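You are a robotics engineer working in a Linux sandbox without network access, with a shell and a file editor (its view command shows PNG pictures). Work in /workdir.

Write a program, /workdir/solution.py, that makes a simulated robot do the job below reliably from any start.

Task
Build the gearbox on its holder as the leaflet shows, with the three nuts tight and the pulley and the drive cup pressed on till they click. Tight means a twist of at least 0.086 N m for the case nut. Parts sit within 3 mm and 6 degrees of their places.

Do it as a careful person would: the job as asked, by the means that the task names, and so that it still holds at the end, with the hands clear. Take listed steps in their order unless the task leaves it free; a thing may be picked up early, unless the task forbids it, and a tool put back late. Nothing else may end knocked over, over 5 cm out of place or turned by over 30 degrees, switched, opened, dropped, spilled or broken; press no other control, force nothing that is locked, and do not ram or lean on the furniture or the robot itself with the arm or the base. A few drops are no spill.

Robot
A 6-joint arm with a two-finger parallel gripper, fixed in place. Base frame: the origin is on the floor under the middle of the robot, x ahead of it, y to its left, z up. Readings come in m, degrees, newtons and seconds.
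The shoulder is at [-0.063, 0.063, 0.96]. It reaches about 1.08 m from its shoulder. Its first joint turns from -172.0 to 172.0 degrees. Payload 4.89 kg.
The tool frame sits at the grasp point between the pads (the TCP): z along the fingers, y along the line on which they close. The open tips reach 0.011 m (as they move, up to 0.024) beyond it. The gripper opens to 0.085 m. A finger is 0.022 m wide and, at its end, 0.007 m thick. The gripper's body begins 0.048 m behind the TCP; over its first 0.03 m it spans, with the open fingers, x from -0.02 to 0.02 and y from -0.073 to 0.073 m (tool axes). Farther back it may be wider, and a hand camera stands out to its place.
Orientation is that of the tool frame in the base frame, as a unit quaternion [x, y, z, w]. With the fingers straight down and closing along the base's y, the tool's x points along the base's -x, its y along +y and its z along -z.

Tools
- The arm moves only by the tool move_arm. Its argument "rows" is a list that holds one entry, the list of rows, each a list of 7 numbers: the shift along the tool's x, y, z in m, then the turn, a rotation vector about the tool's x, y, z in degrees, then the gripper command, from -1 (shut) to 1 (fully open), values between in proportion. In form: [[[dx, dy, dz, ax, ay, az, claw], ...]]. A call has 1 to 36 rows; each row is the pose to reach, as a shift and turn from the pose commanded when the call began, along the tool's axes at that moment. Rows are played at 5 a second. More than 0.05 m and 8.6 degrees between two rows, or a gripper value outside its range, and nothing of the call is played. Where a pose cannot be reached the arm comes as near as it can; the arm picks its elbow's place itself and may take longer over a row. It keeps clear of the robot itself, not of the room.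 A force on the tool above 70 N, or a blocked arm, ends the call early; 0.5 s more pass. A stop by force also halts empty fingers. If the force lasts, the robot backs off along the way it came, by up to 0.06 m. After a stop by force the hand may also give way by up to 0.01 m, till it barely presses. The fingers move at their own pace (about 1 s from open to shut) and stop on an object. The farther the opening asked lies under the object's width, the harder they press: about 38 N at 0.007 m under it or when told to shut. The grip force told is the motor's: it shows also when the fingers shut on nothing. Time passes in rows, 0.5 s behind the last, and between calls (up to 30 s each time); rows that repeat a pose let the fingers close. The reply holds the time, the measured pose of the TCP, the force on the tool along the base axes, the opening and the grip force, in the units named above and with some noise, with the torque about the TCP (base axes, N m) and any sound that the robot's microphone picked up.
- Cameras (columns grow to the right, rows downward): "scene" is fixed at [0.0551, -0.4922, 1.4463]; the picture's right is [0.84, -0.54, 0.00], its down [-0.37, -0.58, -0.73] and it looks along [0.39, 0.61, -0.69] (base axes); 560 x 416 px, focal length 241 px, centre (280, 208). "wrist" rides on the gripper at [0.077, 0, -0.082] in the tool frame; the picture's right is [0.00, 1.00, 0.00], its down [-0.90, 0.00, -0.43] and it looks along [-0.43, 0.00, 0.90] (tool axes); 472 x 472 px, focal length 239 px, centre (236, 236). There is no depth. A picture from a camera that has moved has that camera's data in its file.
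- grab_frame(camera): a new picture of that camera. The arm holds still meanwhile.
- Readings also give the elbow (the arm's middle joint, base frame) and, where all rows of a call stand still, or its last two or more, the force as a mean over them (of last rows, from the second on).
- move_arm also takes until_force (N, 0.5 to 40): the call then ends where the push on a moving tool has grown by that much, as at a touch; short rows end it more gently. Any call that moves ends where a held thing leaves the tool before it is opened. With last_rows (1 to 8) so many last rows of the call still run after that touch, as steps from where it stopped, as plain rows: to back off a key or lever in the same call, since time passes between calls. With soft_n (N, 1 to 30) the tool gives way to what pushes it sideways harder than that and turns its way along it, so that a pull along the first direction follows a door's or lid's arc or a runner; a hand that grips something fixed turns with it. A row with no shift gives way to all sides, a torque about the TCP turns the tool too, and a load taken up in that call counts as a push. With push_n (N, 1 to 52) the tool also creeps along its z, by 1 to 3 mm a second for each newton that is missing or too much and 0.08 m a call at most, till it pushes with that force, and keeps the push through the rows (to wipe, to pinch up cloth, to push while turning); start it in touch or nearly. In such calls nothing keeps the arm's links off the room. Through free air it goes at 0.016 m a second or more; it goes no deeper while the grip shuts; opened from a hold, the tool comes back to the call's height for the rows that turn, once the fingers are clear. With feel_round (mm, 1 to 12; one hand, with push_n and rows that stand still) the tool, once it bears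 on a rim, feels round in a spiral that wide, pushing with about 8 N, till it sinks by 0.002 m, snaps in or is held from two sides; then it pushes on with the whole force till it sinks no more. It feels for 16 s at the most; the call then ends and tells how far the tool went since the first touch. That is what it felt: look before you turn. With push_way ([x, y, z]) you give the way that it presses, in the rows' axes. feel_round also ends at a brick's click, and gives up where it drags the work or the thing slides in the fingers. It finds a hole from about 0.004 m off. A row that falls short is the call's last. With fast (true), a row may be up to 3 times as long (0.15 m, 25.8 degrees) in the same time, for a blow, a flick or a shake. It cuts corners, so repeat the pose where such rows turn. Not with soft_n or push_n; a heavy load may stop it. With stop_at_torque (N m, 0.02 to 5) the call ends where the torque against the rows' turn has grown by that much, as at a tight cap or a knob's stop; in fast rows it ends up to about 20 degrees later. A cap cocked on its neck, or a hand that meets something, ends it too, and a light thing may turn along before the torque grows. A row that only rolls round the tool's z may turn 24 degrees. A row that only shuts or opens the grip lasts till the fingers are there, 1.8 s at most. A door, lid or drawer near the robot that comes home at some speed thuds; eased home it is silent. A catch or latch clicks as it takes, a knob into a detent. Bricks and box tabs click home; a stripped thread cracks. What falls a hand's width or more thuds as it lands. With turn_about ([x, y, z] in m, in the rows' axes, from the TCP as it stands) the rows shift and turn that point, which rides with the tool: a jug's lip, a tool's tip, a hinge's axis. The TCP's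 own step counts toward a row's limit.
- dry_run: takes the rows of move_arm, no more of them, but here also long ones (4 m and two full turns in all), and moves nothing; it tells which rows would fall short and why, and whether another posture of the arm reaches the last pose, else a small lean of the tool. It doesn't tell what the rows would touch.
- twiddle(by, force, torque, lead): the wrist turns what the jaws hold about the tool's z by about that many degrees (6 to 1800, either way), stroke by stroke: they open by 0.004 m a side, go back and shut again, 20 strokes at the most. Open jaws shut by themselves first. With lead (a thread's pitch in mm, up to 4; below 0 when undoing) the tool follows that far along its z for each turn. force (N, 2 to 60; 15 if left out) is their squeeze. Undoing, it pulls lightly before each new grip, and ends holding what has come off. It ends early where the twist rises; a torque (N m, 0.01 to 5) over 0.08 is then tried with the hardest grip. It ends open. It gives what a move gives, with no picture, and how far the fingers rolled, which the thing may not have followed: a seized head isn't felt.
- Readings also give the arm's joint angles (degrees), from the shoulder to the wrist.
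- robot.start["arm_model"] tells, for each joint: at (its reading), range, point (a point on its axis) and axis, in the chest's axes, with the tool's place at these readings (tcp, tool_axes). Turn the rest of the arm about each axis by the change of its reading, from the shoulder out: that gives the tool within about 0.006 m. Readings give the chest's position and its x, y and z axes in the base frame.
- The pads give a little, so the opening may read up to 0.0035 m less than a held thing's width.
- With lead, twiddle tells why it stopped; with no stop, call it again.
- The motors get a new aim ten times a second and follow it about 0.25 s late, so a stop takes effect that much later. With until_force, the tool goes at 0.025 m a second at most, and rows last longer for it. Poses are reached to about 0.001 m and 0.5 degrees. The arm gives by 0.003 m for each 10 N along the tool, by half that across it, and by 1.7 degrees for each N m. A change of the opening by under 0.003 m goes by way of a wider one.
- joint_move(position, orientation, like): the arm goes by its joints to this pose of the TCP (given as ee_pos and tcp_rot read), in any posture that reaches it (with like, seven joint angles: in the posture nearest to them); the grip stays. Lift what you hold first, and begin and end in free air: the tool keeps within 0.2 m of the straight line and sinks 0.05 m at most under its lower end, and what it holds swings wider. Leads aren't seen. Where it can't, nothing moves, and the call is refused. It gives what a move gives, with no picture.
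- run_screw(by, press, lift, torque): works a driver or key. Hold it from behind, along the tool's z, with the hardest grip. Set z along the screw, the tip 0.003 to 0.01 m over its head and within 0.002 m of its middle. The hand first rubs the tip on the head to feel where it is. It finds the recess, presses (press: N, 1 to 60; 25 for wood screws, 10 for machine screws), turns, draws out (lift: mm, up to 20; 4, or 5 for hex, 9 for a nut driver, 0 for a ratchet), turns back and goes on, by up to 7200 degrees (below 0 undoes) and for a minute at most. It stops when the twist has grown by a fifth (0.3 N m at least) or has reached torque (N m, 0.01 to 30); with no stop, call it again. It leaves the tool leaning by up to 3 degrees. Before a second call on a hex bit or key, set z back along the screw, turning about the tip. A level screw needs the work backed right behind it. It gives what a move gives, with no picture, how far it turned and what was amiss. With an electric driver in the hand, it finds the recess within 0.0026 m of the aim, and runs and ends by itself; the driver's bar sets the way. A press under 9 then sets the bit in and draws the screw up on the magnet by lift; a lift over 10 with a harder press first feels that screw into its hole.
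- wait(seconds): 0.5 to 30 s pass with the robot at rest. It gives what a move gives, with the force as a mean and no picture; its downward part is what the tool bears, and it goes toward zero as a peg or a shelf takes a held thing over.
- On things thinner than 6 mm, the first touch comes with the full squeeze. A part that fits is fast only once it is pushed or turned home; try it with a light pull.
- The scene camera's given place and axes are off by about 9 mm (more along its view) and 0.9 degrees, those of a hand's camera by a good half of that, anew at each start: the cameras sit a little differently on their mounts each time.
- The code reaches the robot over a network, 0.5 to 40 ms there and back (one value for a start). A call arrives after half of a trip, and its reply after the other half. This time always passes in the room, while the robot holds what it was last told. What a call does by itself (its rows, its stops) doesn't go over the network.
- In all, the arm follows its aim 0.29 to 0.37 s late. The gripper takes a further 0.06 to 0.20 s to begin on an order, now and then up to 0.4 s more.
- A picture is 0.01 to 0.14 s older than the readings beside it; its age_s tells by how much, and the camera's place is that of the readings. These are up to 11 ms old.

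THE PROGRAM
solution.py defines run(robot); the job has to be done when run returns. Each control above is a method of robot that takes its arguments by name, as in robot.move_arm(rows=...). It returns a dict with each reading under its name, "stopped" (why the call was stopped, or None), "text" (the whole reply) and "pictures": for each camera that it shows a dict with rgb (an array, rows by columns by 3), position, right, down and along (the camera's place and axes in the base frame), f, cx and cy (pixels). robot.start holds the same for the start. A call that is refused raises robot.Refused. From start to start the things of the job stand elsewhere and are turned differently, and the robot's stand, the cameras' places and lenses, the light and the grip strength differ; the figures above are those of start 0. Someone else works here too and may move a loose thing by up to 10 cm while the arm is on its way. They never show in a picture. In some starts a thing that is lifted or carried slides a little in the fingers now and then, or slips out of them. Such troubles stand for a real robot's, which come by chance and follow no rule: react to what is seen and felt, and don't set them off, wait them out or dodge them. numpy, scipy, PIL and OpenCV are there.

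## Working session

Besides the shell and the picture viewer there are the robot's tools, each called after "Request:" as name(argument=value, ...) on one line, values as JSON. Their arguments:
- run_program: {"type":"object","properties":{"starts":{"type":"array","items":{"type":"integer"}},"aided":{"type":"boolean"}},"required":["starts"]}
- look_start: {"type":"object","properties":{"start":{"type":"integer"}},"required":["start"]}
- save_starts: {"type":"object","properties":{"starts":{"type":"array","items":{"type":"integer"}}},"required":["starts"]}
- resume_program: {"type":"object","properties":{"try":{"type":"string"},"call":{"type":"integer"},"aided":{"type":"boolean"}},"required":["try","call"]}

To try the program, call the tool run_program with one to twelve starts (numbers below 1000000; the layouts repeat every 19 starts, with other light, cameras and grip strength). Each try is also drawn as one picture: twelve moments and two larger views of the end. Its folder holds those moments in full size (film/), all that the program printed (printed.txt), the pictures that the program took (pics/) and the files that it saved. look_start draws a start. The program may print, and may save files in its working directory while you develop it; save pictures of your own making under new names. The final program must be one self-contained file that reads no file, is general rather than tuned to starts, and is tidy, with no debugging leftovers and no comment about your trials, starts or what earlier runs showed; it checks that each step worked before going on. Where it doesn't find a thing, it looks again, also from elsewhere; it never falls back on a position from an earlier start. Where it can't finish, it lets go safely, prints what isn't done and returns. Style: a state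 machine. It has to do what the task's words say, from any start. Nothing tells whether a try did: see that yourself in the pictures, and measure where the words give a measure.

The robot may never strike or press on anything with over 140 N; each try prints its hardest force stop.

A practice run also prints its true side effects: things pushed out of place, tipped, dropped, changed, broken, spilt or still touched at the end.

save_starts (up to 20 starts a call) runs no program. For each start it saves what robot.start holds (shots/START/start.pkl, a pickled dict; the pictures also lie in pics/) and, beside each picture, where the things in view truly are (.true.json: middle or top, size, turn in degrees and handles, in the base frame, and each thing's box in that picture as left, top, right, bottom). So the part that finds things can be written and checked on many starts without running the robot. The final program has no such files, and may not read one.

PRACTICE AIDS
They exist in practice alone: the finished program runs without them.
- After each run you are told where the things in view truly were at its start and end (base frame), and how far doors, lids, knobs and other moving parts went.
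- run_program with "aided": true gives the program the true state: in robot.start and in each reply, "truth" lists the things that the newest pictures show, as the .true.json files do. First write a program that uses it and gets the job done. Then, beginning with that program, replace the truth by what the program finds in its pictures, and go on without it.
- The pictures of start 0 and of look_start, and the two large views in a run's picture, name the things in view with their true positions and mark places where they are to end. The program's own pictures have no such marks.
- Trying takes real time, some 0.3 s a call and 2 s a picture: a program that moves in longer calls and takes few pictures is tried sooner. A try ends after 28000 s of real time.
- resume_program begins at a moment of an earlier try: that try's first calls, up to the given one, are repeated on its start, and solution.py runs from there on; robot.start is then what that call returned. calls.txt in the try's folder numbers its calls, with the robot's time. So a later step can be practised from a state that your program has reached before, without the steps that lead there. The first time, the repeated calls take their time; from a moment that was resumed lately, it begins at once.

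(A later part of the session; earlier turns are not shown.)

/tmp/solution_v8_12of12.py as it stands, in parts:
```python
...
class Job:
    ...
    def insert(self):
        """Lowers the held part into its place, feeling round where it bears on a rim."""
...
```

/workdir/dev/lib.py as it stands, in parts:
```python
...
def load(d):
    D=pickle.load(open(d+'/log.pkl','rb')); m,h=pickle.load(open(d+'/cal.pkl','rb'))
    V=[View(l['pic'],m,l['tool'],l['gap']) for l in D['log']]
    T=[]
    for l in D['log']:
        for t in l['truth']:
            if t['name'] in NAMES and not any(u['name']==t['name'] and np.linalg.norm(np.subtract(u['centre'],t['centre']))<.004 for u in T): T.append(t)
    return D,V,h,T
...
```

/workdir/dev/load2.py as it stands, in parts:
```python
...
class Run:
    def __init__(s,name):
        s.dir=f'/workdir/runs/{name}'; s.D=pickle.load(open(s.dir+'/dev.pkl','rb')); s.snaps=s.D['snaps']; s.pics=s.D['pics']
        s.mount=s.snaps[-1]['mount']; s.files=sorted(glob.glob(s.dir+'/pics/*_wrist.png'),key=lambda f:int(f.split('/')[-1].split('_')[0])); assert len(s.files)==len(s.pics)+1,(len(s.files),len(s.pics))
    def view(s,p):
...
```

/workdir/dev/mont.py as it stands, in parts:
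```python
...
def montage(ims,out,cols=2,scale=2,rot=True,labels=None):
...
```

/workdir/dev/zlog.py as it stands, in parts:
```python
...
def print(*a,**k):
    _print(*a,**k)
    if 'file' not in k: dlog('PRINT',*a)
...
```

```bash
cd /workdir && sed -n 1476,1828p solution.py; cat dev/mont.py; cat dev/verify.py
```

```text
def squared(held, band):
    """The held pose once the pads have centred the part and turned its axis into their plane."""
    axis, pivot = held[:3, 2], apply(held, [band.x, band.y, band.z0])
    pivot += axis * np.clip((tip_depth(band.width) * UP - pivot) @ axis, 0, band.z1 - band.z0)
    swing = unit(np.cross(axis, axis * [1, 0, 1])) * angle_between(axis, axis * [1, 0, 1])
    return shift(pivot[0], 0, pivot[2]) @ turn(*swing) @ shift(*-pivot) @ held

# ---------------------------------------------------------------- the job

MOST_TRIES = 14             # troubles and extra grips for one step
NUT_SWEEP = 42.0            # how far the fingers may turn either way round a nut
NUT_GRIP = 28.0             # N; at this grip the pads slip on a nut at about twice the twist that is asked
SEATED_TWIST, TIGHT_TWIST, MOST_TWIST = 0.06, 0.095, 0.3
# Distance, spin and pitch of the pictures that calibrate the hand camera.
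HOLDER_VIEWS = ((170, -70, 0), (190, -145, -25), (180, -70, -30), (170, 0, 20), (170, 70, 0), (190, 145, -25),
                (190, 70, 20))
# Rows on the bench and spin of the hand, for the first survey and for the later ones.
SURVEYS = (((-230, -85, 60, 205), 0), ((-300, -160, -20, 130, 250), 30), ((-260, -120, 20, 170), -40),
           ((-200, -60, 90, 230), 70))


class State(Enum):
    FIND_BENCH = auto()
    SURVEY = auto()
    CHOOSE = auto()
    PICK = auto()
    SET_ASIDE = auto()
    INSERT = auto()
    TIGHTEN = auto()
    PRESS = auto()
    CHECK = auto()
    LOOK_AROUND = auto()
    FINISH = auto()
    END = auto()


class Job:
    """The state machine. Each state is the method of the same name and returns the next state."""

    def __init__(self, robot):
        self.robot, self.hand = robot, Hand(robot)
        self.steps = list(STEPS)
        self.doubts = []
        self.tries = self.surveys = self.tightenings = 0
        self.part = self.grasp = self.spot = None
        self.aside = False          # whether the part that is gripped next is only to be set down elsewhere
        self.felt = False           # whether the step's place has just been felt
        self.felt_offset = 0.0      # of heights as the fingertips feel them from those that the camera sees

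    @property
    def bench(self):
        return self.hand.bench

    @property
    def step(self):
        return self.steps[0]

    @property
    def seat(self):
        """Where the current step's part belongs."""
        return self.bench.case @ shift(*self.step.place)

    def run(self, state=State.FIND_BENCH):
        while state is not State.END:
            try:
                state = getattr(self, state.name.lower())()
            except Trouble as trouble:
                state = self.recover(state, trouble)

    def recover(self, state, trouble):
        print(f'{state.name.lower()}: {trouble}')
        self.tries += 1
        if state is State.FINISH:
            return State.END
        if state is State.FIND_BENCH or self.tries > MOST_TRIES + 3:
            return State.FINISH
        if self.hand.kind:
            return State.SET_ASIDE
        if isinstance(trouble, Slip):
            back = self.spot - trouble.place
            self.spot = trouble.place + unit(back) * min(100, np.linalg.norm(back) / 2)
            over_seat = distance_across(trouble.place, self.seat[:3, 3]) < 25 and state is not State.SET_ASIDE
            return State.CHECK if over_seat else State.LOOK_AROUND
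        self.spot = self.spot if trouble.place is None else trouble.place
        return State.SURVEY if self.spot is None else State.LOOK_AROUND

    # Finding things

    def find_bench(self):
        """Finds the holder, first in the scene picture, and calibrates the hand camera on it."""
        hand = self.hand
        scene = [View(self.robot.start['pictures']['scene'])]
        pose, _ = match_bench(scene, shift(z=USUAL_HOLDER_TOP), 1100, np.arange(0, 360, 4), 20)
        pose, _ = match_bench(scene, pose, 50, np.arange(-4, 4.1), 8)
        for spin in (0, 60, -60):
            hand.bench = Bench(pose)
            pose, _ = match_bench(hand.pictures([(pose[:3, 3], 330, spin)]), pose, 48, np.arange(-4, 4.1), 4)
            hand.bench = Bench(pose)
            views = hand.pictures((pose[:3, 3], *attitude) for attitude in HOLDER_VIEWS)
            mount, pose = calibrate([(view, holder_rim) for view in views], hand.mount, pose, (28, 14, 6, 3), 0.02)
            sightings = [(view, marks) for view in views for marks in (scribed_line, mat_grid)]
            mount, pose = calibrate(sightings, mount, pose, (5, 3, 2, 1.5), 0.5)
            if share_in_place(views, pose, scribed_line) > 0.5 and share_in_place(views, pose, mat_grid) > 0.6:
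                hand.mount, hand.bench = mount, Bench(pose)
                return State.SURVEY
        raise Trouble('the holder was not found')

    def survey(self):
        """Looks over the whole bench, each time from other places."""
        if self.surveys == len(SURVEYS):
            return State.FINISH
        rows, spin = SURVEYS[self.surveys]
        self.surveys += 1
        self.felt = False
        targets = [[x, y, -8] for k, y in enumerate(rows) for x in (-290, -95, 95, 290)[::(-1) ** k]]
        views = self.hand.pictures((target, 230, spin) for target in apply(self.bench.pose, targets))
        self.bench.loose = []
        self.list_parts(views, WORK_AREA)
        return State.CHOOSE

    def look_around(self):
        """Looks afresh at what lies round a spot."""
        x, y, _ = self.bench.local(self.spot)
        targets = [[x + dx, y + dy, -8] for dx, dy in ((-60, -60), (60, -60), (0, 0), (60, 60), (-60, 60))]
        views = self.hand.pictures((target, 200) for target in apply(self.bench.pose, targets))
        area = x - 140, x + 140, y - 140, y + 140
        self.bench.forget(area)
        self.list_parts(views, (*np.clip(area[:2], *WORK_AREA[:2]), *np.clip(area[2:], *WORK_AREA[2:])))
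        return State.CHOOSE

    def list_parts(self, views, area):
        """Lists the loose parts in an area. If the holder is in it, that gets close pictures too."""
        bench, has_holder = self.bench, within(area, 0, 0, 60)
        if has_holder:
            views += self.hand.pictures((bench.pose[:3, 3] + 10 * UP, 160, spin, 15) for spin in (-135, -45, 45, 135))
        for view in views:
            bench.study(view)
        if area is WORK_AREA:
            bench.find_leaflet(views)
        bench.find_parts(views, area)
        if has_holder:
            bench.find_on_holder(views)

    # Moving parts

    def choose(self):
        """Settles what comes next: as a rule the step's part, else a search for it."""
        if not self.steps or self.tries > MOST_TRIES:
            return State.FINISH
        wanted = sorted((part for part in self.bench.loose if part.kind is self.step.kind), key=lambda p: -p.likeness)
        lost, placed = self.step.kind in self.bench.missing(), any(map(self.is_at_seat, wanted))
        if placed and self.tightenings or not self.felt and (placed or lost and self.tries):
            return State.CHECK
        if not wanted or lost and self.surveys < len(SURVEYS) - 1:
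            return State.SURVEY
        self.plan_grip(wanted[0])
        return State.PICK

    def is_at_seat(self, part):
        return (part.kind is self.step.kind and part.lean < 12
                and distance_across(part.middle, apply(self.seat, part.shape.middle)) < 3)

    def plan_grip(self, wanted):
        """Settles what to grip next and how: the wanted part, or first one that is in the way."""
        queue = [part for part in self.blocking_the_seat() if part is not wanted] + [wanted]
        for part in queue:
            blockers = []
            for grasp in self.hand.grasps(part):
                blockers += grasp.blockers
                self.aside = part is not wanted or bool(grasp.cover) or part.lean > 5 or self.bench.is_on_the_work(part)
                if not grasp.blockers and (not self.aside or self.can_set_down(part, grasp)):
                    self.part, self.grasp = part, grasp
                    return
            queue += [other for other in dict.fromkeys(blockers) if other not in queue]
        raise Trouble(f'there is no way to grip the {wanted.kind.name}', wanted.middle)

    def can_set_down(self, part, grasp):
        held, lean = inverse(grasp.tool(part)) @ part.pose, resting_lean(part.kind, grasp.pitch)
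        return self.hand.resting_place(part.kind, grasp.band, held, lean, part.middle) is not None

    def blocking_the_seat(self):
        """The loose parts that the step's part or the hand would meet at its place."""
        step, fitted = self.step, Part(self.step.kind, self.seat)
        tool = Grasp.for_fitting(step.kind, heading(self.seat[:3, 0]) + step.closing).tool(fitted)
        solids = fitted, hand_solid(tool, step.kind.width + 5)
        return [part for part in self.bench.loose if min(solid.gap_to(part) for solid in solids) < 3
                or within(HOLDER_AREA, *self.bench.local(part.middle)[:2])]

    def pick(self):
        """Takes two close pictures of the part, and grips it if they show it where it was."""
        hand, part, grasp = self.hand, self.part, self.grasp
        self.spot, tool = part.middle, grasp.tool(part)
        depth = 8 + tip_depth(grasp.band.width) - apply(inverse(tool) @ part.pose, part.shape.corners)[:, 2].min()
        views = [hand.look_from_above(tool @ shift(z=-max(depth, 55)), grasp.band.width + grasp.play)]
        self.confirm(views)
        hand.move(grasp.tool(part) @ shift(z=-max(depth, 55)))
        hand.move(grasp.tool(part) @ shift(z=-depth))
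        views.append(self.bench.study(hand.look()))
        self.confirm(views)
        stands = is_standing(part.pose, 5)
        if part.kind is DRIVE_CUP and stands and not grasp.pitch and shows_bore(views[-1], part) != (part.lean > 90):
            part.pose = part.pose @ shift(*2 * part.shape.middle) @ turn(x=180)
            self.tries += 1
            return State.CHOOSE
        hand.pick(part, grasp)
        self.felt = False
        return State.SET_ASIDE if self.aside else State.INSERT

    def confirm(self, views):
        seen = self.bench.refit(self.part, views)
        if seen.likeness < 0.6 * self.part.likeness:
            raise Trouble(f'the {seen.kind.name} is not where it was', self.part.middle)
        self.part.pose = seen.pose

    def set_aside(self):
        """Sets the held part down in the open, from where it can be gripped straight."""
        hand = self.hand
        self.tries += 1
        hand.travel(shift(z=max(0, CARRYING_HEIGHT - hand.clearance(hand.aim, 0))) @ hand.aim)
        hand.look_at_held()
        tools = (hand.resting_place(hand.kind, hand.band, hand.held, lean, self.spot) for lean in hand.kind.leans)
        tool = next((tool for tool in tools if tool is not None), None)
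        if tool is None:
            raise Trouble(f'there is no room to set the {hand.kind.name} down')
        hand.travel(shift(z=12) @ tool)
        hand.touch(shift(z=-18) @ hand.aim, 3)
        part = hand.let_go()
        self.bench.loose.append(Part(part.kind, self.bench.lower(part.shape, part.pose)))
        if not self.aside:
            self.spot = self.seat[:3, 3]
        return State.CHOOSE if self.aside and part.kind is self.step.kind else State.LOOK_AROUND

    def tool_at(self, pose, held):
        """The tool pose that takes the held thing to this pose, with the fingers as the step has them."""
        across = heading(inverse(held)[:3, 1])
        tools = [pose @ turn(z=self.step.closing + half - across) @ inverse(held) for half in (0, 180)]
        now, *spins = (self.hand.attitude(tool)[2] for tool in (self.hand.aim, *tools))
        return tools[np.argmin(np.abs(spins) + 0.2 * np.abs(np.subtract(spins, now)))]

    def tool_at_seat(self):
        held = self.hand.held
        return self.tool_at(self.seat, held) if self.step.kind.is_round else self.seat @ inverse(held)

    def insert(self):
        """Lowers the held part into its place, feeling round where it bears on a rim."""
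        hand, step = self.hand, self.step
        hand.travel(shift(z=step.entry + 12) @ self.tool_at_seat())
        for _ in range(2):
            hand.look_at_held()
            tool = self.tool_at_seat()
            hand.move(shift(z=step.entry + 3) @ tool, 6)
            hand.settle(shift(z=step.entry + 3) @ tool)
            hand.touch(shift(z=-step.entry - 7) @ hand.aim, 5)
            if hand.pose[2, 3] > tool[2, 3] + step.slack:
                hand.play([hand.aim] * 3, push_n=10, feel_round=2.5)
            if hand.pose[2, 3] < tool[2, 3] + step.slack:
                if step.kind is NUT:
                    return State.TIGHTEN
                if step.kind in PRESSED_ON:
                    return State.PRESS
                hand.let_go()
                return State.CHECK
            hand.move(shift(z=tool[2, 3] + step.entry + 12 - hand.pose[2, 3]) @ hand.aim, 4)
        raise Trouble(f'the {step.kind.name} does not go in')

    def press(self):
        """Pushes the held part on till it clicks."""
        for force in (10, 20, 30):
            if 'snap' in self.hand.reading['text']:
                break
            self.hand.touch(shift(z=-12) @ self.hand.aim, force)
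        self.hand.let_go()
        return State.CHECK

    def tighten(self):
        """Runs the nut down with quick strokes, till a slow one meets more twist than is asked."""
        hand, opened = self.hand, NUT.width + 5
        axis = self.tool_at(self.seat, shift(z=tip_depth(NUT.width) + 8.7) @ TOOL_DOWN)
        self.tightenings += 1
        if hand.kind:
            hand.kind = None
            hand.play([hand.aim @ turn(z=NUT_SWEEP * share) for share in (0.5, 1)])
            hand.grip(opened)
        else:
            hand.travel(shift(z=18) @ axis, opened)
        hand.touch(axis, 6, 3)
        hand.settle(axis)
        axis, grip, tight = hand.aim, NUT_GRIP, False
        for _ in range(12):
            if self.strokes(axis, grip, 4, 21, SEATED_TWIST):
                tight = self.strokes(axis, grip, 1, 4, TIGHT_TWIST)
                if tight:
                    break
                grip *= 1.15
        self.strokes(axis, grip, 1, 21, MOST_TWIST)
        hand.grip(opened)
        hand.move(shift(z=14) @ hand.aim, 8)
        self.doubts = [step for step in self.doubts if step is not self.step] + [self.step] * (not tight)
        return State.CHECK

    def strokes(self, axis, grip, count, pace, twist):
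        """Turns the nut by so many strokes, at pace degrees a row; true if that much twist stopped them."""
        hand, opened = self.hand, NUT.width + 5
        shut = NUT.width - 7 * grip / hand.strength if hand.strength > grip + 4 else 0.0

        def sweep(start, end, step, gap):
            angles = np.linspace(start, end, 1 + int(np.ceil(abs(end - start) / step)))
            return [(axis @ turn(z=angle), gap) for angle in angles]

        now = heading((inverse(axis) @ hand.aim)[:3, 0])
        forward, back = sweep(-NUT_SWEEP, NUT_SWEEP, pace, shut), sweep(NUT_SWEEP, -NUT_SWEEP, 21, opened)
        hand.call(*zip((hand.aim, opened), *sweep(now, -NUT_SWEEP, 21, opened), forward[0]))
        hand.call(*zip(*forward[1:], *(back + forward) * (count - 1)), stop_at_torque=twist)
        return 'torque grew' in str(hand.reading['stopped'])

    def check(self):
        """Presses on the part with the fingertips, and feels whether its top is as low as it should be."""
        step, bench = self.step, self.bench
        top = self.tool_at(bench.case @ shift(*step.top), TOOL_DOWN)
        error = self.hand.feel(top, step.straddle, 15 if step.kind in PRESSED_ON else 4) - self.felt_offset
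        tolerance, self.felt = 1.6 if bench.fitted else 2.0, True
        unfinished = error > tolerance or not self.tightenings or step in self.doubts
        if step.kind is NUT and -tolerance < error < 6.5 and unfinished and self.tightenings < 3:
            return State.TIGHTEN
        if abs(error) > tolerance or step.kind is LOWER_CASE and not self.sees_case_in_place():
            raise Trouble(f'the {step.kind.name} does not sit in its place', self.seat[:3, 3])
        if not bench.fitted:
            self.felt_offset = error
        bench.loose = [part for part in bench.loose if not self.is_at_seat(part)]
        bench.fitted.append(Part(step.kind, self.seat))
        self.steps.pop(0)
        self.tries, self.surveys, self.tightenings, self.felt = 0, 1, 0, False
        return State.CHOOSE

    def sees_case_in_place(self):
        """The lower case feels just as low when it lies askew beside the dowels."""
        views = self.hand.pictures([(self.bench.pose[:3, 3] + 10 * UP, 160, 0, 15)])
        return edge_score(LOWER_CASE.shape, self.seat, views) > 0.36

    def finish(self):
        """Tells what is left, sets down what the hand holds, and takes the hand clear of the work."""
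        hand = self.hand
        left = [f'Not shown to be tight: {step}' for step in self.doubts] + [f'Not done: {step}' for step in self.steps]
        print('\n'.join(left) or 'The gearbox is built.')
        if hand.kind:
            hand.touch(shift(z=-hand.clearance(hand.aim, 0) - 12) @ hand.aim, 3, 3)
            hand.let_go()
        hand.travel(hand.pointing(apply(self.bench.pose, [0, -120, 200])), WIDE_OPEN)
        return State.END


def run(robot):
    Job(robot).run()
import pickle,sys,numpy as np,cv2
from PIL import Image
def montage(ims,out,cols=2,scale=2,rot=True,labels=None):
    ims=[cv2.resize(np.ascontiguousarray(i[::-1,::-1] if rot else i),None,fx=scale,fy=scale,interpolation=cv2.INTER_CUBIC) for i in ims]
    h=max(i.shape[0] for i in ims);w=max(i.shape[1] for i in ims)
    rows=(len(ims)+cols-1)//cols
    M=np.zeros((h*rows,w*cols,3),np.uint8)
    for k,i in enumerate(ims):
        if i.ndim==2: i=np.dstack([i]*3)
        i=i.copy()
        if labels: cv2.putText(i,str(labels[k]),(4,16),cv2.FONT_HERSHEY_SIMPLEX,0.5,(255,255,0),1)
        M[h*(k//cols):h*(k//cols)+i.shape[0],w*(k%cols):w*(k%cols)+i.shape[1]]=i
    Image.fromarray(M).save(out)
import sys,pickle,re,numpy as np
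for name in sys.argv[1:]:
    D=pickle.load(open(name+'/dev.pkl','rb')); S=D['snaps']; out=[]; sounds=[]
    for s,e in zip(S,S[1:]):
        C=[c for c in D['calls'] if s['n']<c[0]<=e['n']]
        if s['state']=='TIGHTEN':
            o=[]
            for n,nm,opts,rows,r in C:
                if 'stop_at_torque' in opts and (r['stopped'] or opts['stop_at_torque']>.07):
                    m=re.search(r'[\d.]+ N m',r['stopped'] or '')
                    o.append(f"{opts['stop_at_torque']}:{'STOP' if r['stopped'] else 'ran'}{abs(r['ft_torque'][2]):.2f}")
            out.append(f"nut[{len(C)//2} {' '.join(o)} g{C[-3][4]['grasp_force']:.0f}]")
        for n,nm,opts,rows,r in C:
            for h in re.findall(r'heard[^\n]*',r['text'] or ''): sounds.append(f"{s['state'][:3]}{s['steps'][0] if s['steps'] else ''}:{h[6:40]}")
    print(name[-8:],*out); print('      ',sounds)
```

```bash
cd /workdir && cat runs/032_start303/pics/003_wrist.json; cat > dev/crop_hist.py <<'EOF'
import sys,json,glob,numpy as np,cv2
from PIL import Image
sys.path.insert(0,'dev')
from mont import montage
run=sys.argv[1]; P=np.array(eval(sys.argv[2])); lo,hi=int(sys.argv[3]),int(sys.argv[4]); out=sys.argv[5]
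R=float(sys.argv[6]) if len(sys.argv)>6 else 0.065
ims=[];lab=[]
for f in sorted(glob.glob(run+'/pics/*_wrist.json'),key=lambda f:int(f.split('/')[-1].split('_')[0])):
    n=int(f.split('/')[-1].split('_')[0])
    if not lo<=n<=hi: continue
    J=json.load(open(f)); d=P-np.array(J['position']); z=d@J['along']
    if z<0.03 or z>0.26: continue
    u=J['cx']+J['f']*(d@J['right'])/z; v=J['cy']+J['f']*(d@J['down'])/z
    if not(50<u<422 and 40<v<340): continue
    r=int(J['f']*R/z); im=np.array(Image.open(f[:-5]+'.png').convert('RGB'))
    im=cv2.copyMakeBorder(im,400,400,400,400,cv2.BORDER_CONSTANT)
    c=im[int(v)+400-r:int(v)+400+r,int(u)+400-r:int(u)+400+r]
    ims.append(cv2.resize(c,(240,240),interpolation=cv2.INTER_CUBIC));lab.append(n)
print(len(ims),lab)
montage(ims[:36],out,cols=6,scale=1,rot=False,labels=lab)
EOF
python dev/crop_hist.py runs/032_start303 "(0.339,0.556,0.762)" 58 420 /tmp/h303.png
```

```text
{"position": [0.2925, 0.5062, 1.0747], "right": [-0.7798, 0.6261, -0.0009], "down": [0.5653, 0.7047, 0.4288], "along": [0.2691, 0.3339, -0.9035], "f": 238.7, "cx": 236.0, "cy": 236.0, "age_s": 0.033}33 [63, 65, 68, 70, 73, 76, 99, 108, 111, 113, 115, 118, 120, 122, 125, 127, 142, 158, 180, 229, 231, 233, 235, 237, 240, 242, 244, 246, 275, 304, 339, 350, 370]
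```

View /tmp/h303.png

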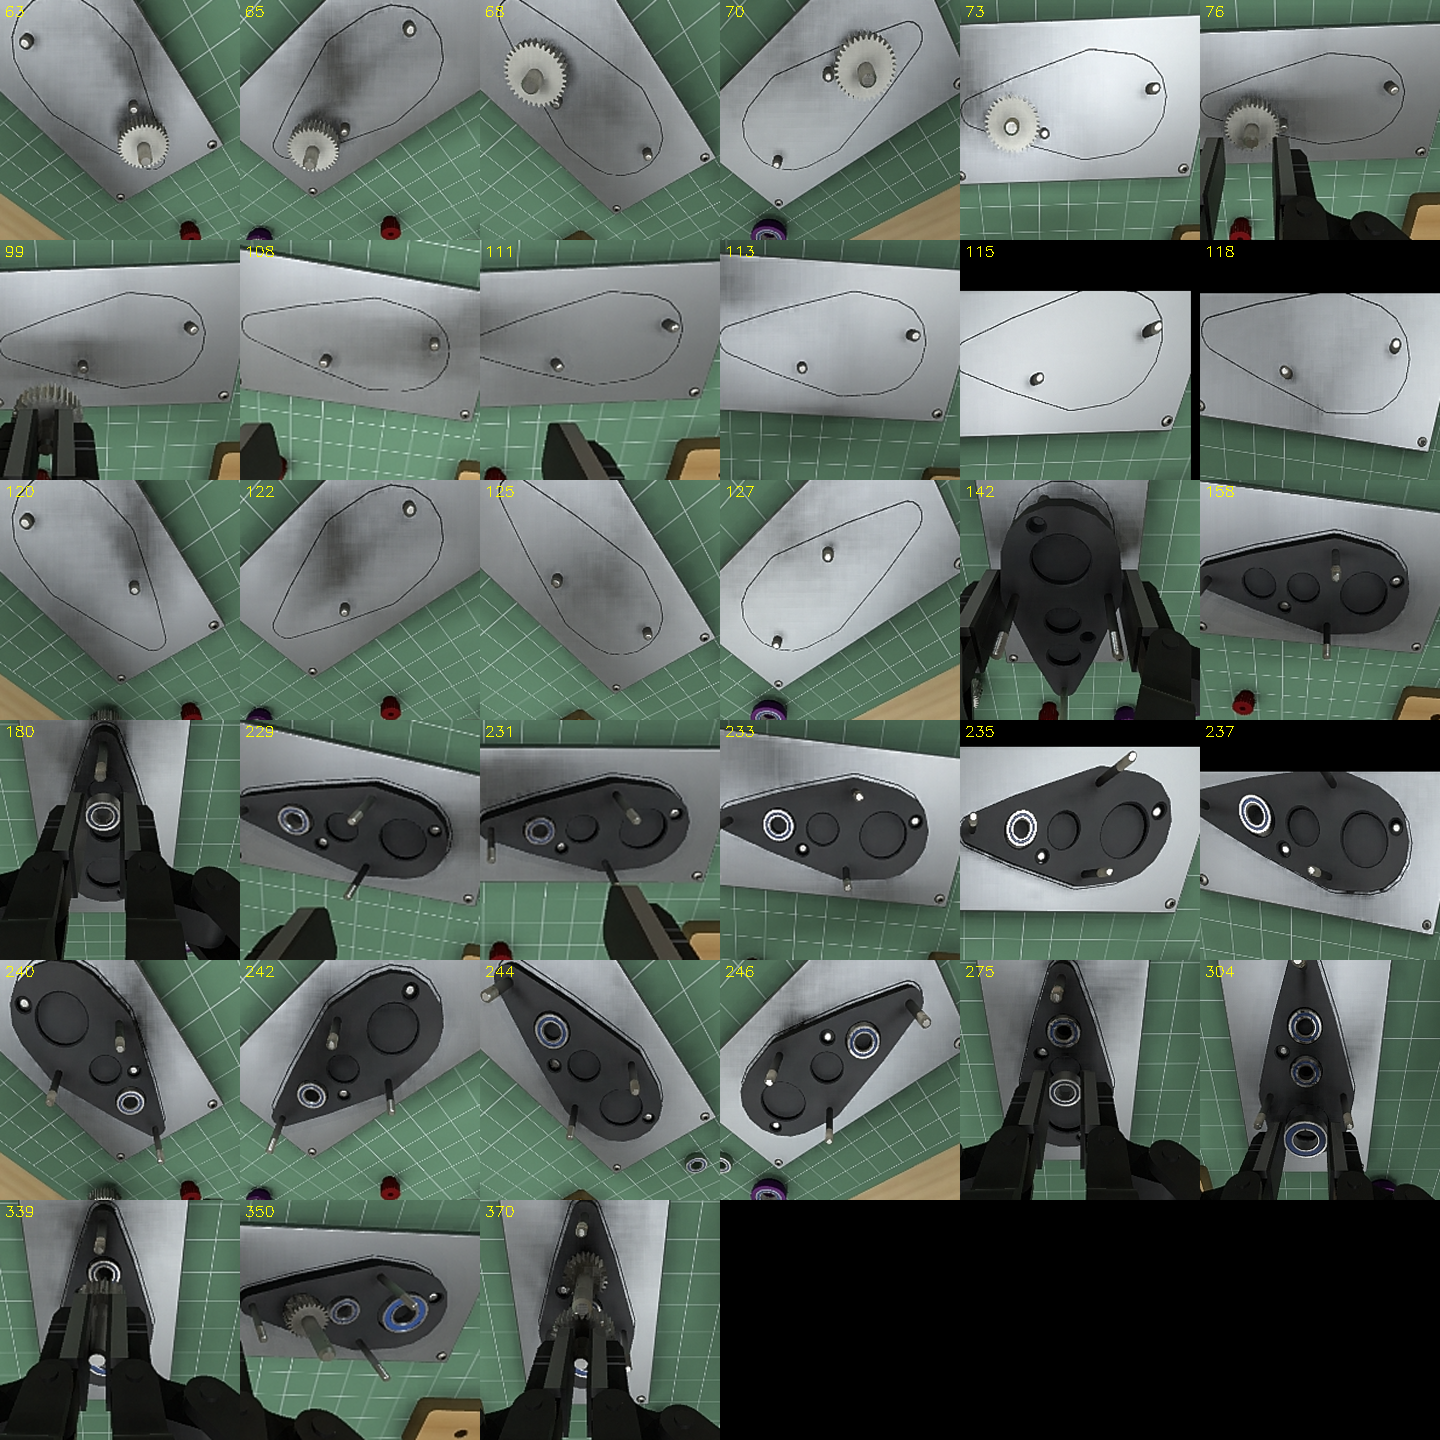

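```bash
cd /workdir && python dev/crop_hist.py runs/032_start311 "(0.344,-0.692,0.765)" 70 560 /tmp/h311.png; python dev/crop_hist.py runs/032_start307 "(0.683,0.354,0.765)" 66 760 /tmp/h307.png; ls runs/032_start311/pics/*wrist.png | sed 's/.*\///; s/_wrist.png//' | tr '\n' ' '
```

```text
30 [71, 94, 115, 117, 124, 126, 128, 130, 132, 135, 137, 139, 142, 145, 169, 184, 194, 234, 250, 267, 302, 327, 337, 417, 442, 457, 479, 492, 513, 530]
31 [68, 70, 98, 103, 108, 110, 112, 115, 118, 121, 129, 163, 186, 188, 198, 226, 253, 275, 283, 309, 362, 381, 393, 418, 426, 463, 501, 523, 534, 655, 717]
000 003 006 008 011 013 016 018 021 023 026 028 031 033 036 038 041 043 046 048 051 053 056 058 061 064 066 069 071 074 077 094 115 117 120 124 126 128 130 132 135 137 139 142 145 148 169 184 187 194 217 220 234 250 253 267 286 289 302 324 327 337 350 353 367 369 371 373 375 377 380 388 391 393 395 397 399 402 405 417 439 442 457 479 482 492 513 516 530 552 555 562 606 609 619 662 665 672 718 721 733 745 748 754 
```

View /tmp/h311.png

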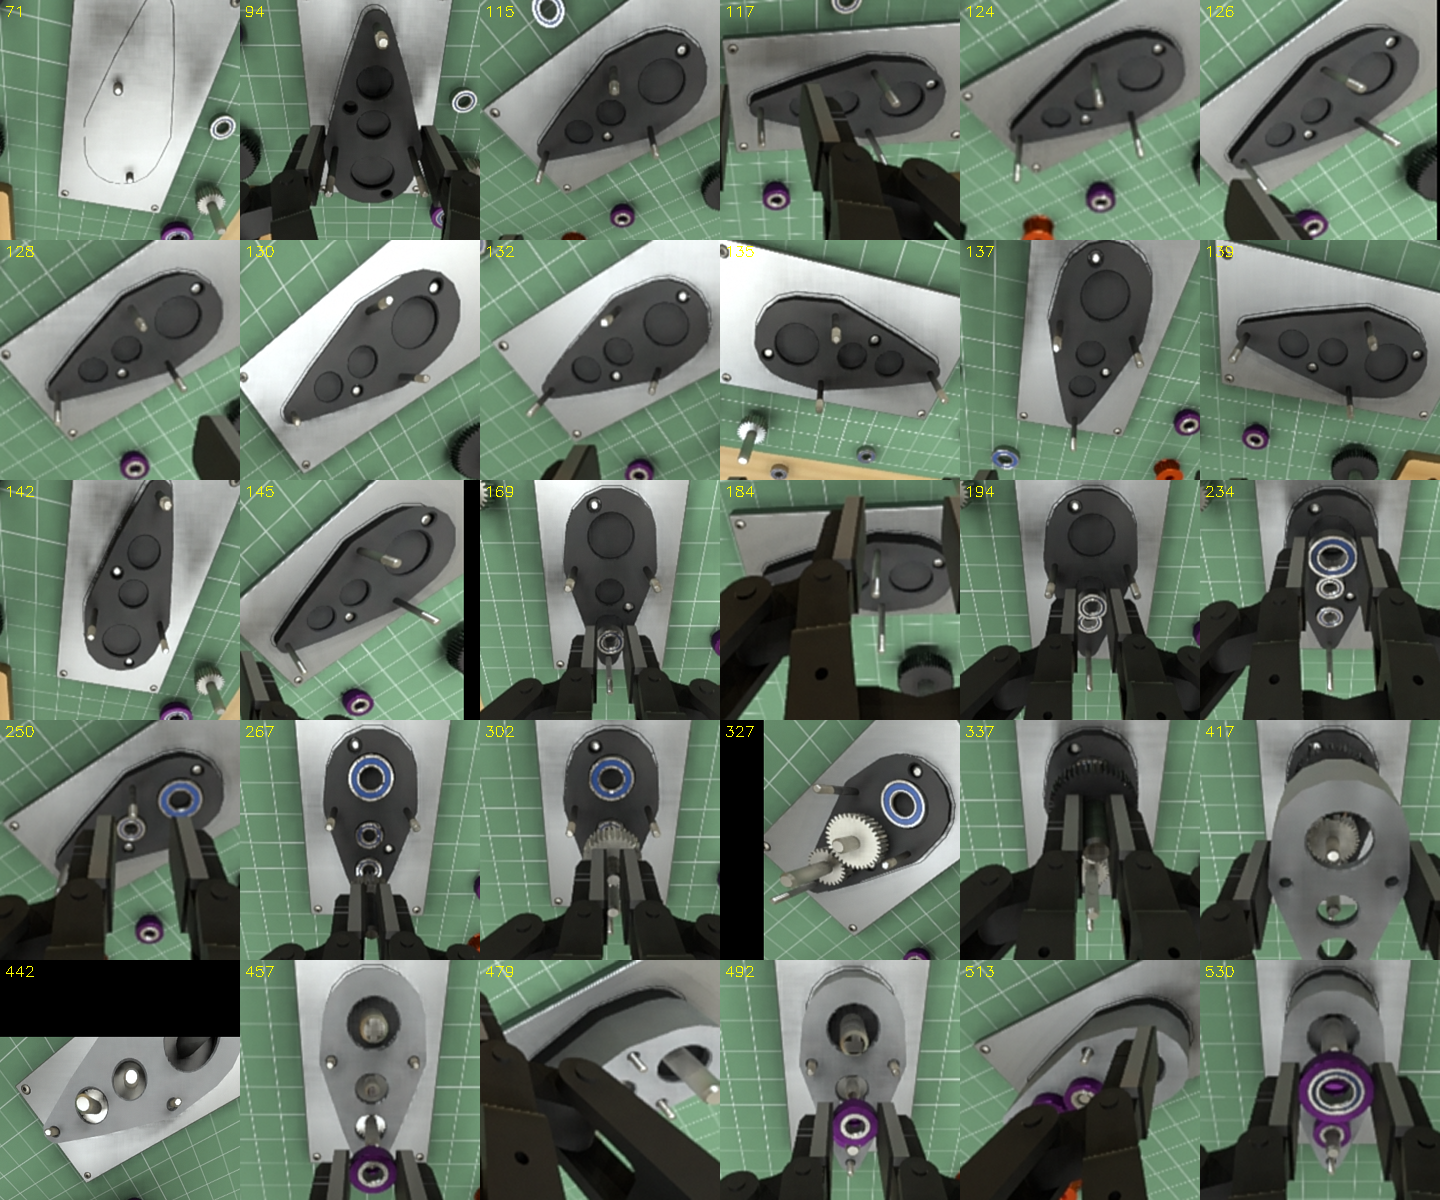

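View /tmp/h307.png

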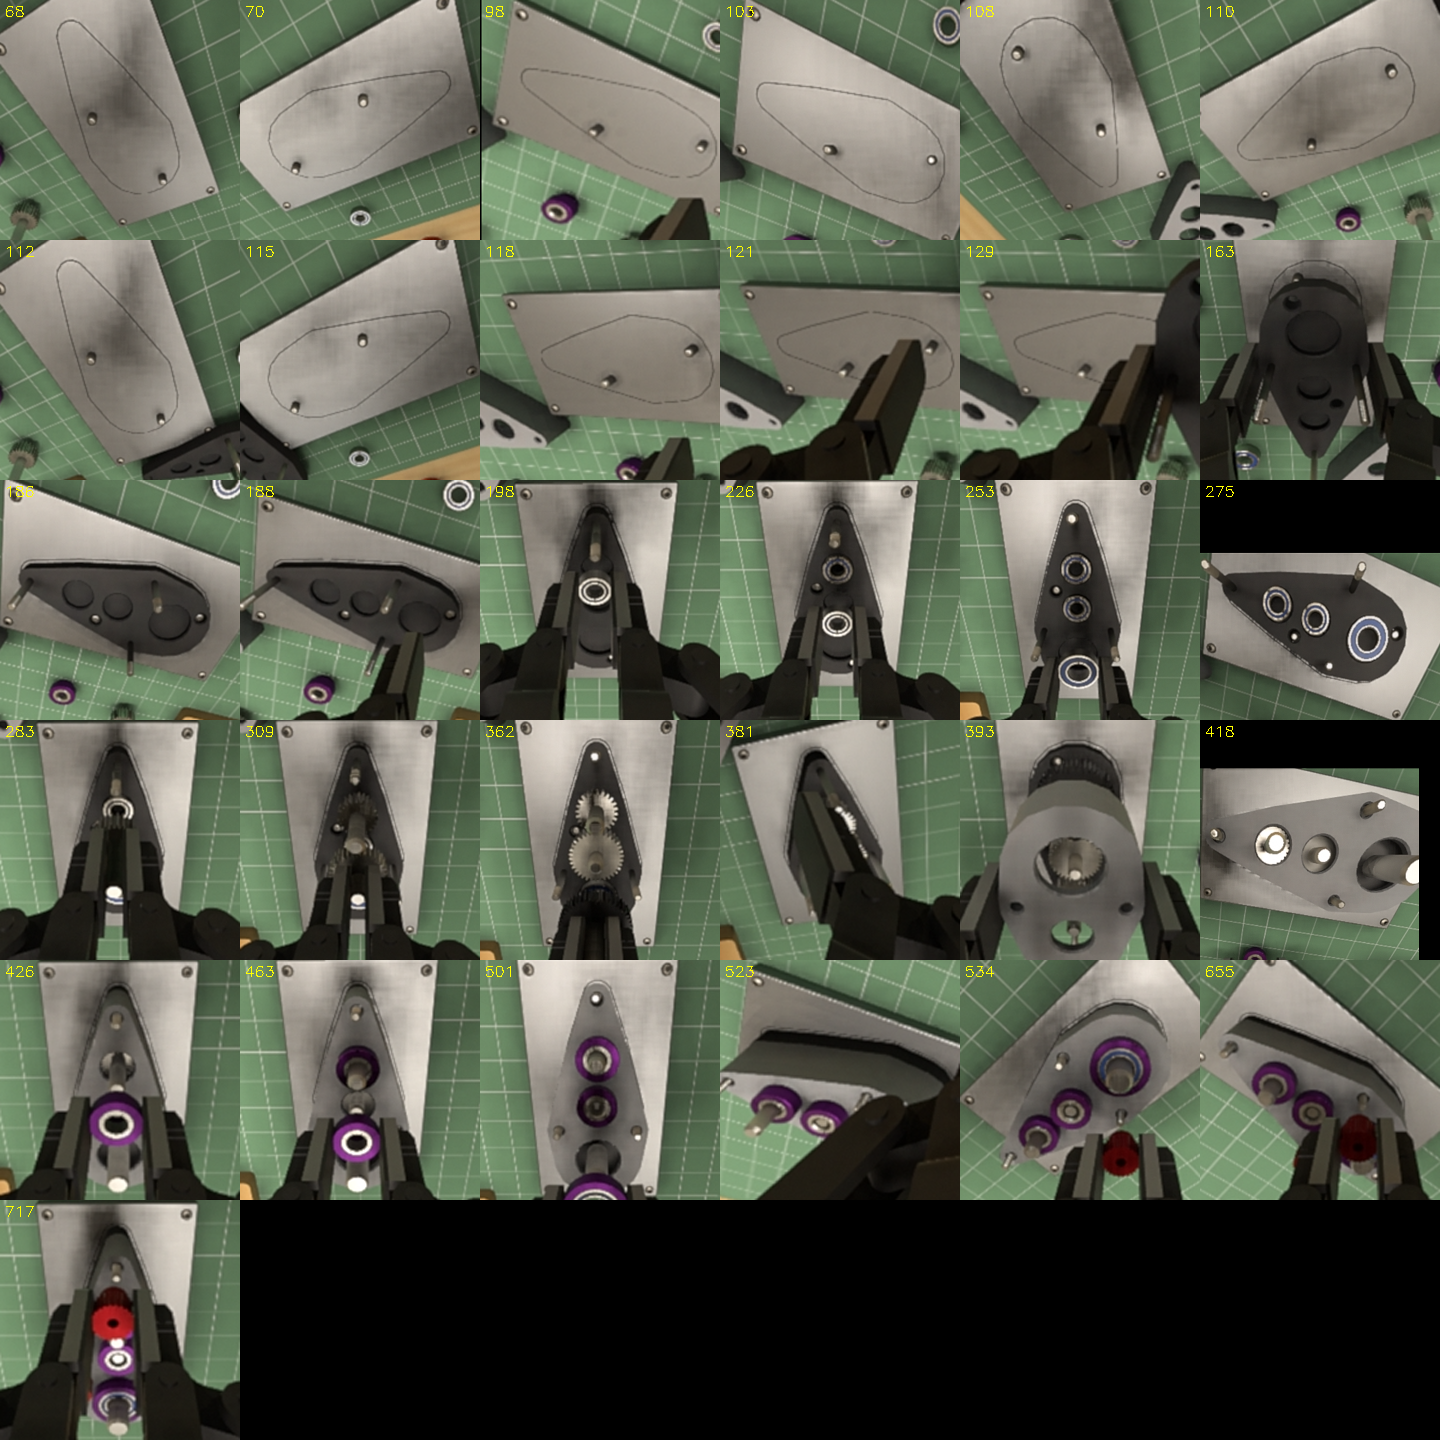

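```bash
cd /workdir && python - <<'EOF'
import sys,numpy as np
from PIL import Image
sys.path.insert(0,'dev')
from mont import montage
ns=[350,353,367,369,371,377,380,388,391,393,402,405]
ims=[np.array(Image.open(f'runs/032_start311/pics/{n:03d}_wrist.png').convert('RGB')) for n in ns]
montage(ims,'/tmp/u311.png',cols=4,scale=0.8,rot=False,labels=ns)
EOF
sed -n 325,395p runs/032_start311/calls.txt | tr '\n' ';'; sed -n 1334,1440p solution.py
```

```text
325 581.8 s move_arm;326 581.8 s grab_frame;327 584.1 s move_arm;328 584.1 s grab_frame;329 586.4 s move_arm;330 586.4 s grab_frame;331 588.5 s move_arm;332 588.5 s grab_frame;333 590.8 s move_arm;334 590.8 s grab_frame;335 607.5 s move_arm;336 607.5 s grab_frame;337 610.0 s move_arm;338 611.9 s move_arm;339 611.9 s grab_frame;340 614.0 s move_arm;341 617.3 s move_arm;342 618.2 s move_arm;343 619.9 s move_arm;344 622.2 s move_arm;345 624.7 s move_arm;346 624.7 s grab_frame;347 627.2 s move_arm;348 630.2 s move_arm;349 630.2 s grab_frame;350 632.5 s move_arm;351 632.5 s grab_frame;352 634.8 s move_arm;353 634.8 s grab_frame;354 636.9 s move_arm;355 636.9 s grab_frame;356 639.2 s move_arm;357 639.3 s grab_frame;358 655.6 s move_arm;359 655.6 s grab_frame;360 658.1 s move_arm;361 660.1 s move_arm;362 660.2 s grab_frame;363 662.3 s move_arm;364 664.8 s move_arm;365 665.7 s move_arm;366 666.5 s move_arm;367 667.4 s move_arm;368 668.3 s move_arm;369 669.2 s move_arm;370 670.1 s move_arm;371 672.2 s move_arm;372 674.5 s move_arm;373 679.5 s move_arm;374 679.5 s grab_frame;375 681.7 s move_arm;376 682.6 s move_arm;377 683.5 s move_arm;378 684.3 s move_arm;379 685.2 s move_arm;380 686.1 s move_arm;381 687.0 s move_arm;382 687.8 s move_arm;383 688.7 s move_arm;384 694.5 s move_arm;385 695.8 s move_arm;386 697.9 s move_arm;387 700.2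 s move_arm;388 701.5 s move_arm;389 704.0 s move_arm;390 705.3 s move_arm;391 707.5 s move_arm;392 708.5 s move_arm;393 710.3 s move_arm;394 714.2 s move_arm;395 714.2 s grab_frame;    def grasps(self, part):
        """The ways to grip the part that the arm can manage, best first."""
        kind = part.kind
        yield from self.ranked([[Grasp.for_fitting(kind, closing)] for closing in closings(part, kind.bands[0])], part)
        for pitches, least in PITCHES:
            yield from self.ranked([self.depths(part, band, closing, pitch, least)
                                    for band in kind.bands for closing in closings(part, band)
                                    for pitch in {*pitches, *np.negative(pitches)}], part)

    def depths(self, part, band, closing, pitch, least):
        """The best such grasp whose fingertips keep off the bench, and two that reach less deep."""
        grasp = Grasp(band, closing, pitch, 0 * UP)
        tool = grasp.tool(part)
        if angle_between(tool[:3, 2], -UP) > MOST_LEAN or not self.reaches(tool, -20):
            return
        tips, covers = fingertip_places(part.kind, band, pitch)
        centres = apply(grasp.frame(part), tips)
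        rim = rectangle(-11, 11, -band.width / 2 - 9, band.width / 2 + 9)
        corners = centres[:, None] + rim @ tool[:3, :2].T
        usable = (covers > least) & ((corners[..., 2] - self.bench.height(corners)).min(1) > min(least, 1.3))
        reach = centres @ tool[:3, 2]
        for _ in range(3):
            if usable.any():
                best = usable.argmax()
                yield Grasp(band, closing, pitch, tips[best], covers[best])
                usable &= reach < reach[best] - 1.5

    def ranked(self, families, part):
        """The first grasp of each family that can be done, the least costly first."""
        rated = []
        for family in families:
            costs = ((self.rate(grasp, part), grasp) for grasp in family)
            rated += islice((pair for pair in costs if pair[0] is not None), 1)
        return [grasp for _, grasp in sorted(rated, key=lambda pair: pair[0])]

    def rate(self, grasp, part):
        """Sets the grasp's play and blockers and gives its cost; None if it cannot be done."""
        tool, width = grasp.tool(part), grasp.band.width
        lean, stops = angle_between(tool[:3, 2], -UP), (tool, tool @ shift(z=-55), shift(z=CARRYING_HEIGHT + 20) @ tool)
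        if lean > MOST_LEAN or not all(map(self.reaches, stops)) or any(same_grip(tool, old) for old in self.misses):
            return None
        for grasp.play in (14.0, 7.0):
            hands = [hand_solid(tool, width + play) for play in (grasp.play, 0)]
            room = min(map(self.bench.fixed_gap, hands))
            gaps = {other: hands[0].gap_to(other) for other in self.bench.loose if other is not part}
            grasp.blockers = tuple(other for other, gap in gaps.items() if gap < 2)
            if room > 0.5 and not grasp.blockers:
                break
        if room < 0.5 or hands[0].gap_to(part) < 1:
            return None
        spare = min(self.bench.fixed_gap(hand_solid(tool @ shift(z=-back), width + grasp.play)) for back in (12, 55))
        if spare < 0.5:
            return None
        later_lean = abs(grasp.pitch) - resting_lean(part.kind, grasp.pitch)
        return ((lean ** 2 + later_lean ** 2) / 60 + 40 * abs(tool[2, 1]) + 0.03 * abs(self.attitude(tool)[2])
                - 3 * min(grasp.cover or 8, 8) - grasp.play - 5 * min(room, 2.5) - 2 * min(spare, 10, *gaps.values())
                + 100 * len(grasp.blockers))

    def pick(self, part, grasp):
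        """From just over the part: goes down, grips it and lifts it off."""
        tool = grasp.tool(part)
        depth = (inverse(tool) @ self.pose)[2, 3]
        self.move(tool @ shift(z=depth), 10)
        self.settle(tool @ shift(z=depth), 0.5)
        if self.touch(self.aim @ shift(z=-depth), 6, 3) and (inverse(tool) @ self.pose)[2, 3] < -1.5:
            self.misses.append(tool)
            self.move(tool @ shift(z=depth), 8)
            raise Trouble(f'the fingers met something beside the {part.kind.name}', part.middle)
        self.settle(tool, 0.5)
        self.grip(0)
        if not -4 < self.width - grasp.band.width < 2.5:
            self.grip(grasp.band.width + grasp.play)
            self.move(tool @ shift(z=depth), 8)
            raise Trouble(f'the fingers did not close on the {part.kind.name}', part.middle)
        self.bench.loose.remove(part)
        self.kind, self.band, self.strength = part.kind, grasp.band, self.reading['grasp_force']
        self.held = squared(inverse(self.pose) @ part.pose, grasp.band)
        self.move(shift(z=12) @ self.aim, 4)

    def look_at_held(self):
        """Corrects the held part's pose by a picture of it; it may have slid in the fingers."""
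        views, tool, shape = [self.look()], self.pose, self.kind.shape
        spread, before = [0.35, 0.3, 1.5, 0.3, 0.3, 0.3 if self.kind.is_round else 3], tool @ self.held
        fits = [fit_pose(shape, shift(z=z) @ before, views, spread, axes=tool[:3, :3]) for z in range(-12, 1, 3)]
        best = max(fits, key=lambda pose: edge_score(shape, pose, views) - 0.004 * abs(pose - before)[2, 3])
        self.held = inverse(tool) @ best

    def let_go(self):
        """Opens a little and draws back till the fingers are clear of the part."""
        part = Part(self.kind, self.pose @ self.held)
        self.kind = None
        self.grip(self.band.width + 5)
        inside = tip_depth(self.band.width) - apply(self.held, part.shape.corners)[:, 2].min()
        self.move(self.aim @ shift(z=-5), 2.5)
        self.move(self.aim @ shift(z=-inside - 3), 8)
        return part

    def feel(self, top, gap, force):
        """Brings the fingertips down on a top face, given as a tool pose; how much higher it is than that."""
        tool = top @ shift(z=-tip_depth(gap))
        over = shift(z=max(self.bench.top + CARRYING_HEIGHT - top[2, 3], 9)) @ tool
        self.travel(over, gap)
        if over[2, 3] < tool[2, 3] + 10 or not self.touch(shift(z=7) @ tool, force, 5):
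            self.touch(shift(z=-5) @ tool, force)
        higher = self.pose[2, 3] - tool[2, 3]
        self.play([shift(z=z) @ self.aim for z in (3, 10)])
        return higher
```

View /tmp/u311.png

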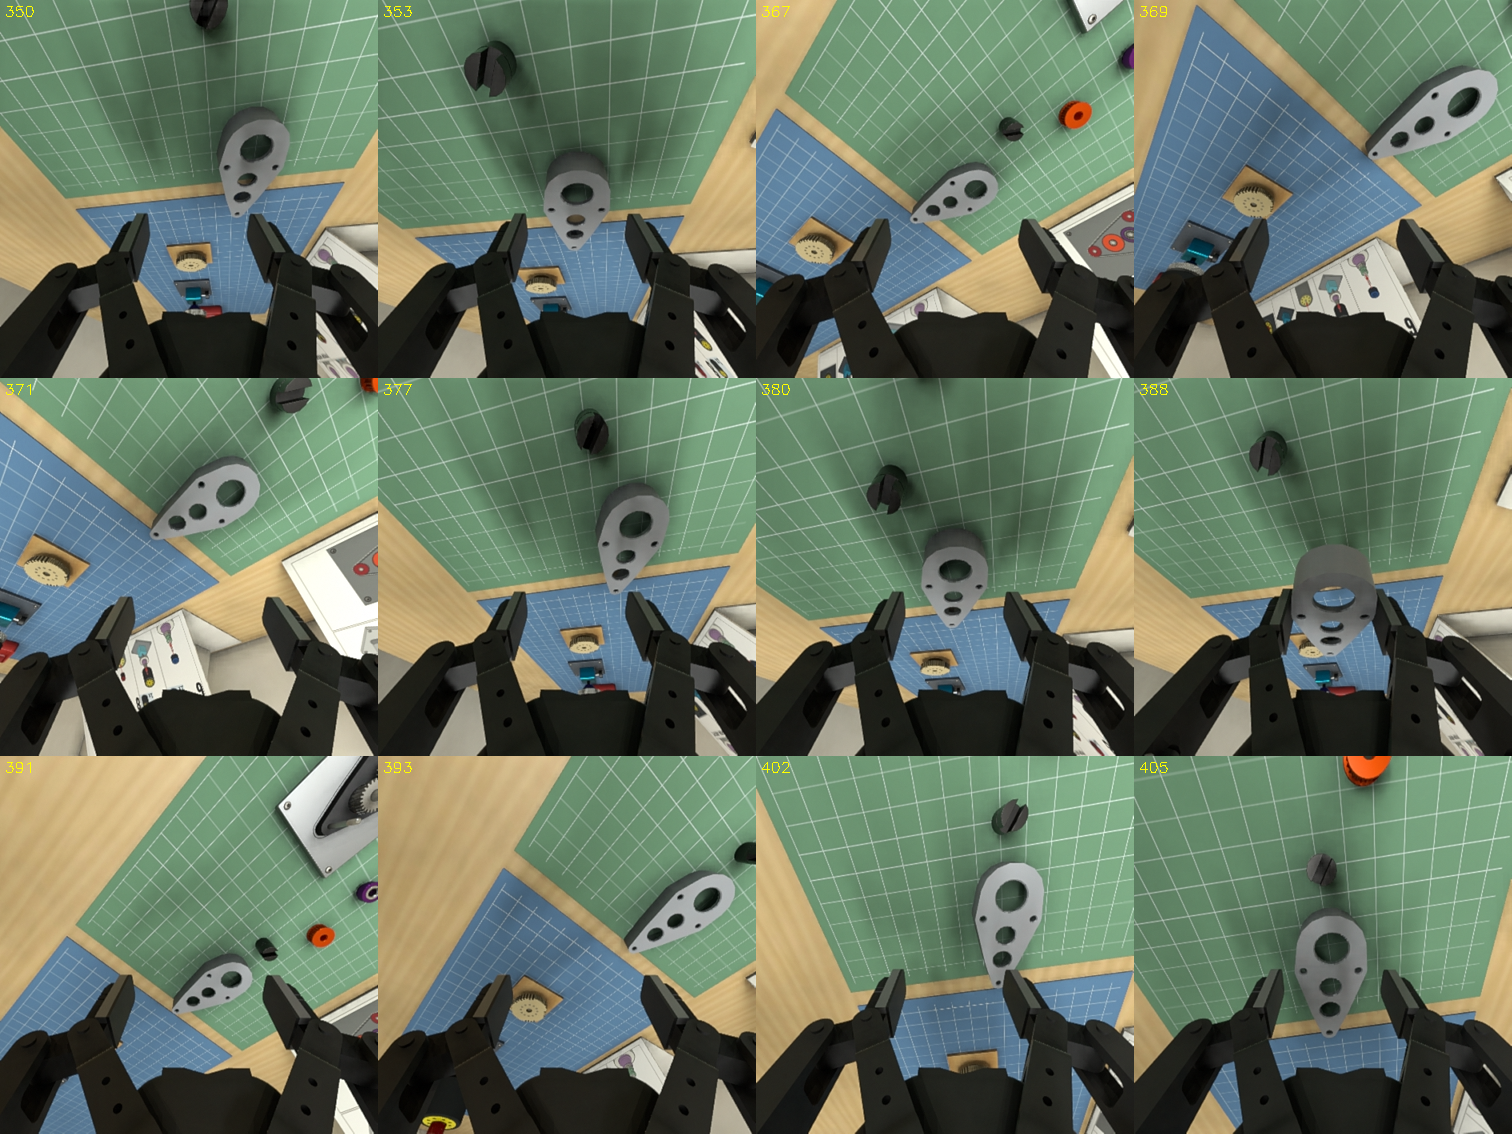

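```bash
cd /workdir; md5sum solution.py; for d in runs/026_* runs/027_* runs/032_*; do md5sum $d/solution.py | cut -c1-8; done | sort | uniq -c; cat runs/026_*/printed.txt runs/027_*/printed.txt runs/032_*/printed.txt | grep -c "The gearbox is built"; grep -v "The gearbox is built" runs/026_*/printed.txt runs/027_*/printed.txt runs/032_*/printed.txt | sed 's/runs\///; s/\/printed.txt//'
```

```text
da58cab2822a56f76a61bf959bf86dbd  solution.py
     36 da58cab2
36
026_start190:insert: the belt pulley slipped out of the fingers
026_start192:pick: the case nut is not where it was
026_start192:pick: the fingers did not close on the case nut
026_start193:pick: the fingers did not close on the small bearing
026_start195:pick: the differential gear is not where it was
026_start196:insert: the differential gear slipped out of the fingers
026_start197:pick: the fingers did not close on the large bearing
026_start199:pick: the large carrier is not where it was
027_start202:pick: the case nut is not where it was
027_start216:pick: the small bearing is not where it was
032_start302:pick: the case nut is not where it was
032_start303:insert: the small bearing slipped out of the fingers
032_start303:check: the small bearing does not sit in its place
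032_start303:insert: the belt pulley slipped out of the fingers
032_start306:pick: the fingers met something beside the differential gear
032_start306:pick: the small carrier is not where it was
032_start307:insert: the lower case slipped out of the fingers
032_start307:set_aside: the case nut slipped out of the fingers
032_start310:pick: the fingers did not close on the small bearing
032_start311:pick: the small bearing is not where it was
032_start311:set_aside: the upper case slipped out of the fingers
032_start311:set_aside: the upper case slipped out of the fingers
```

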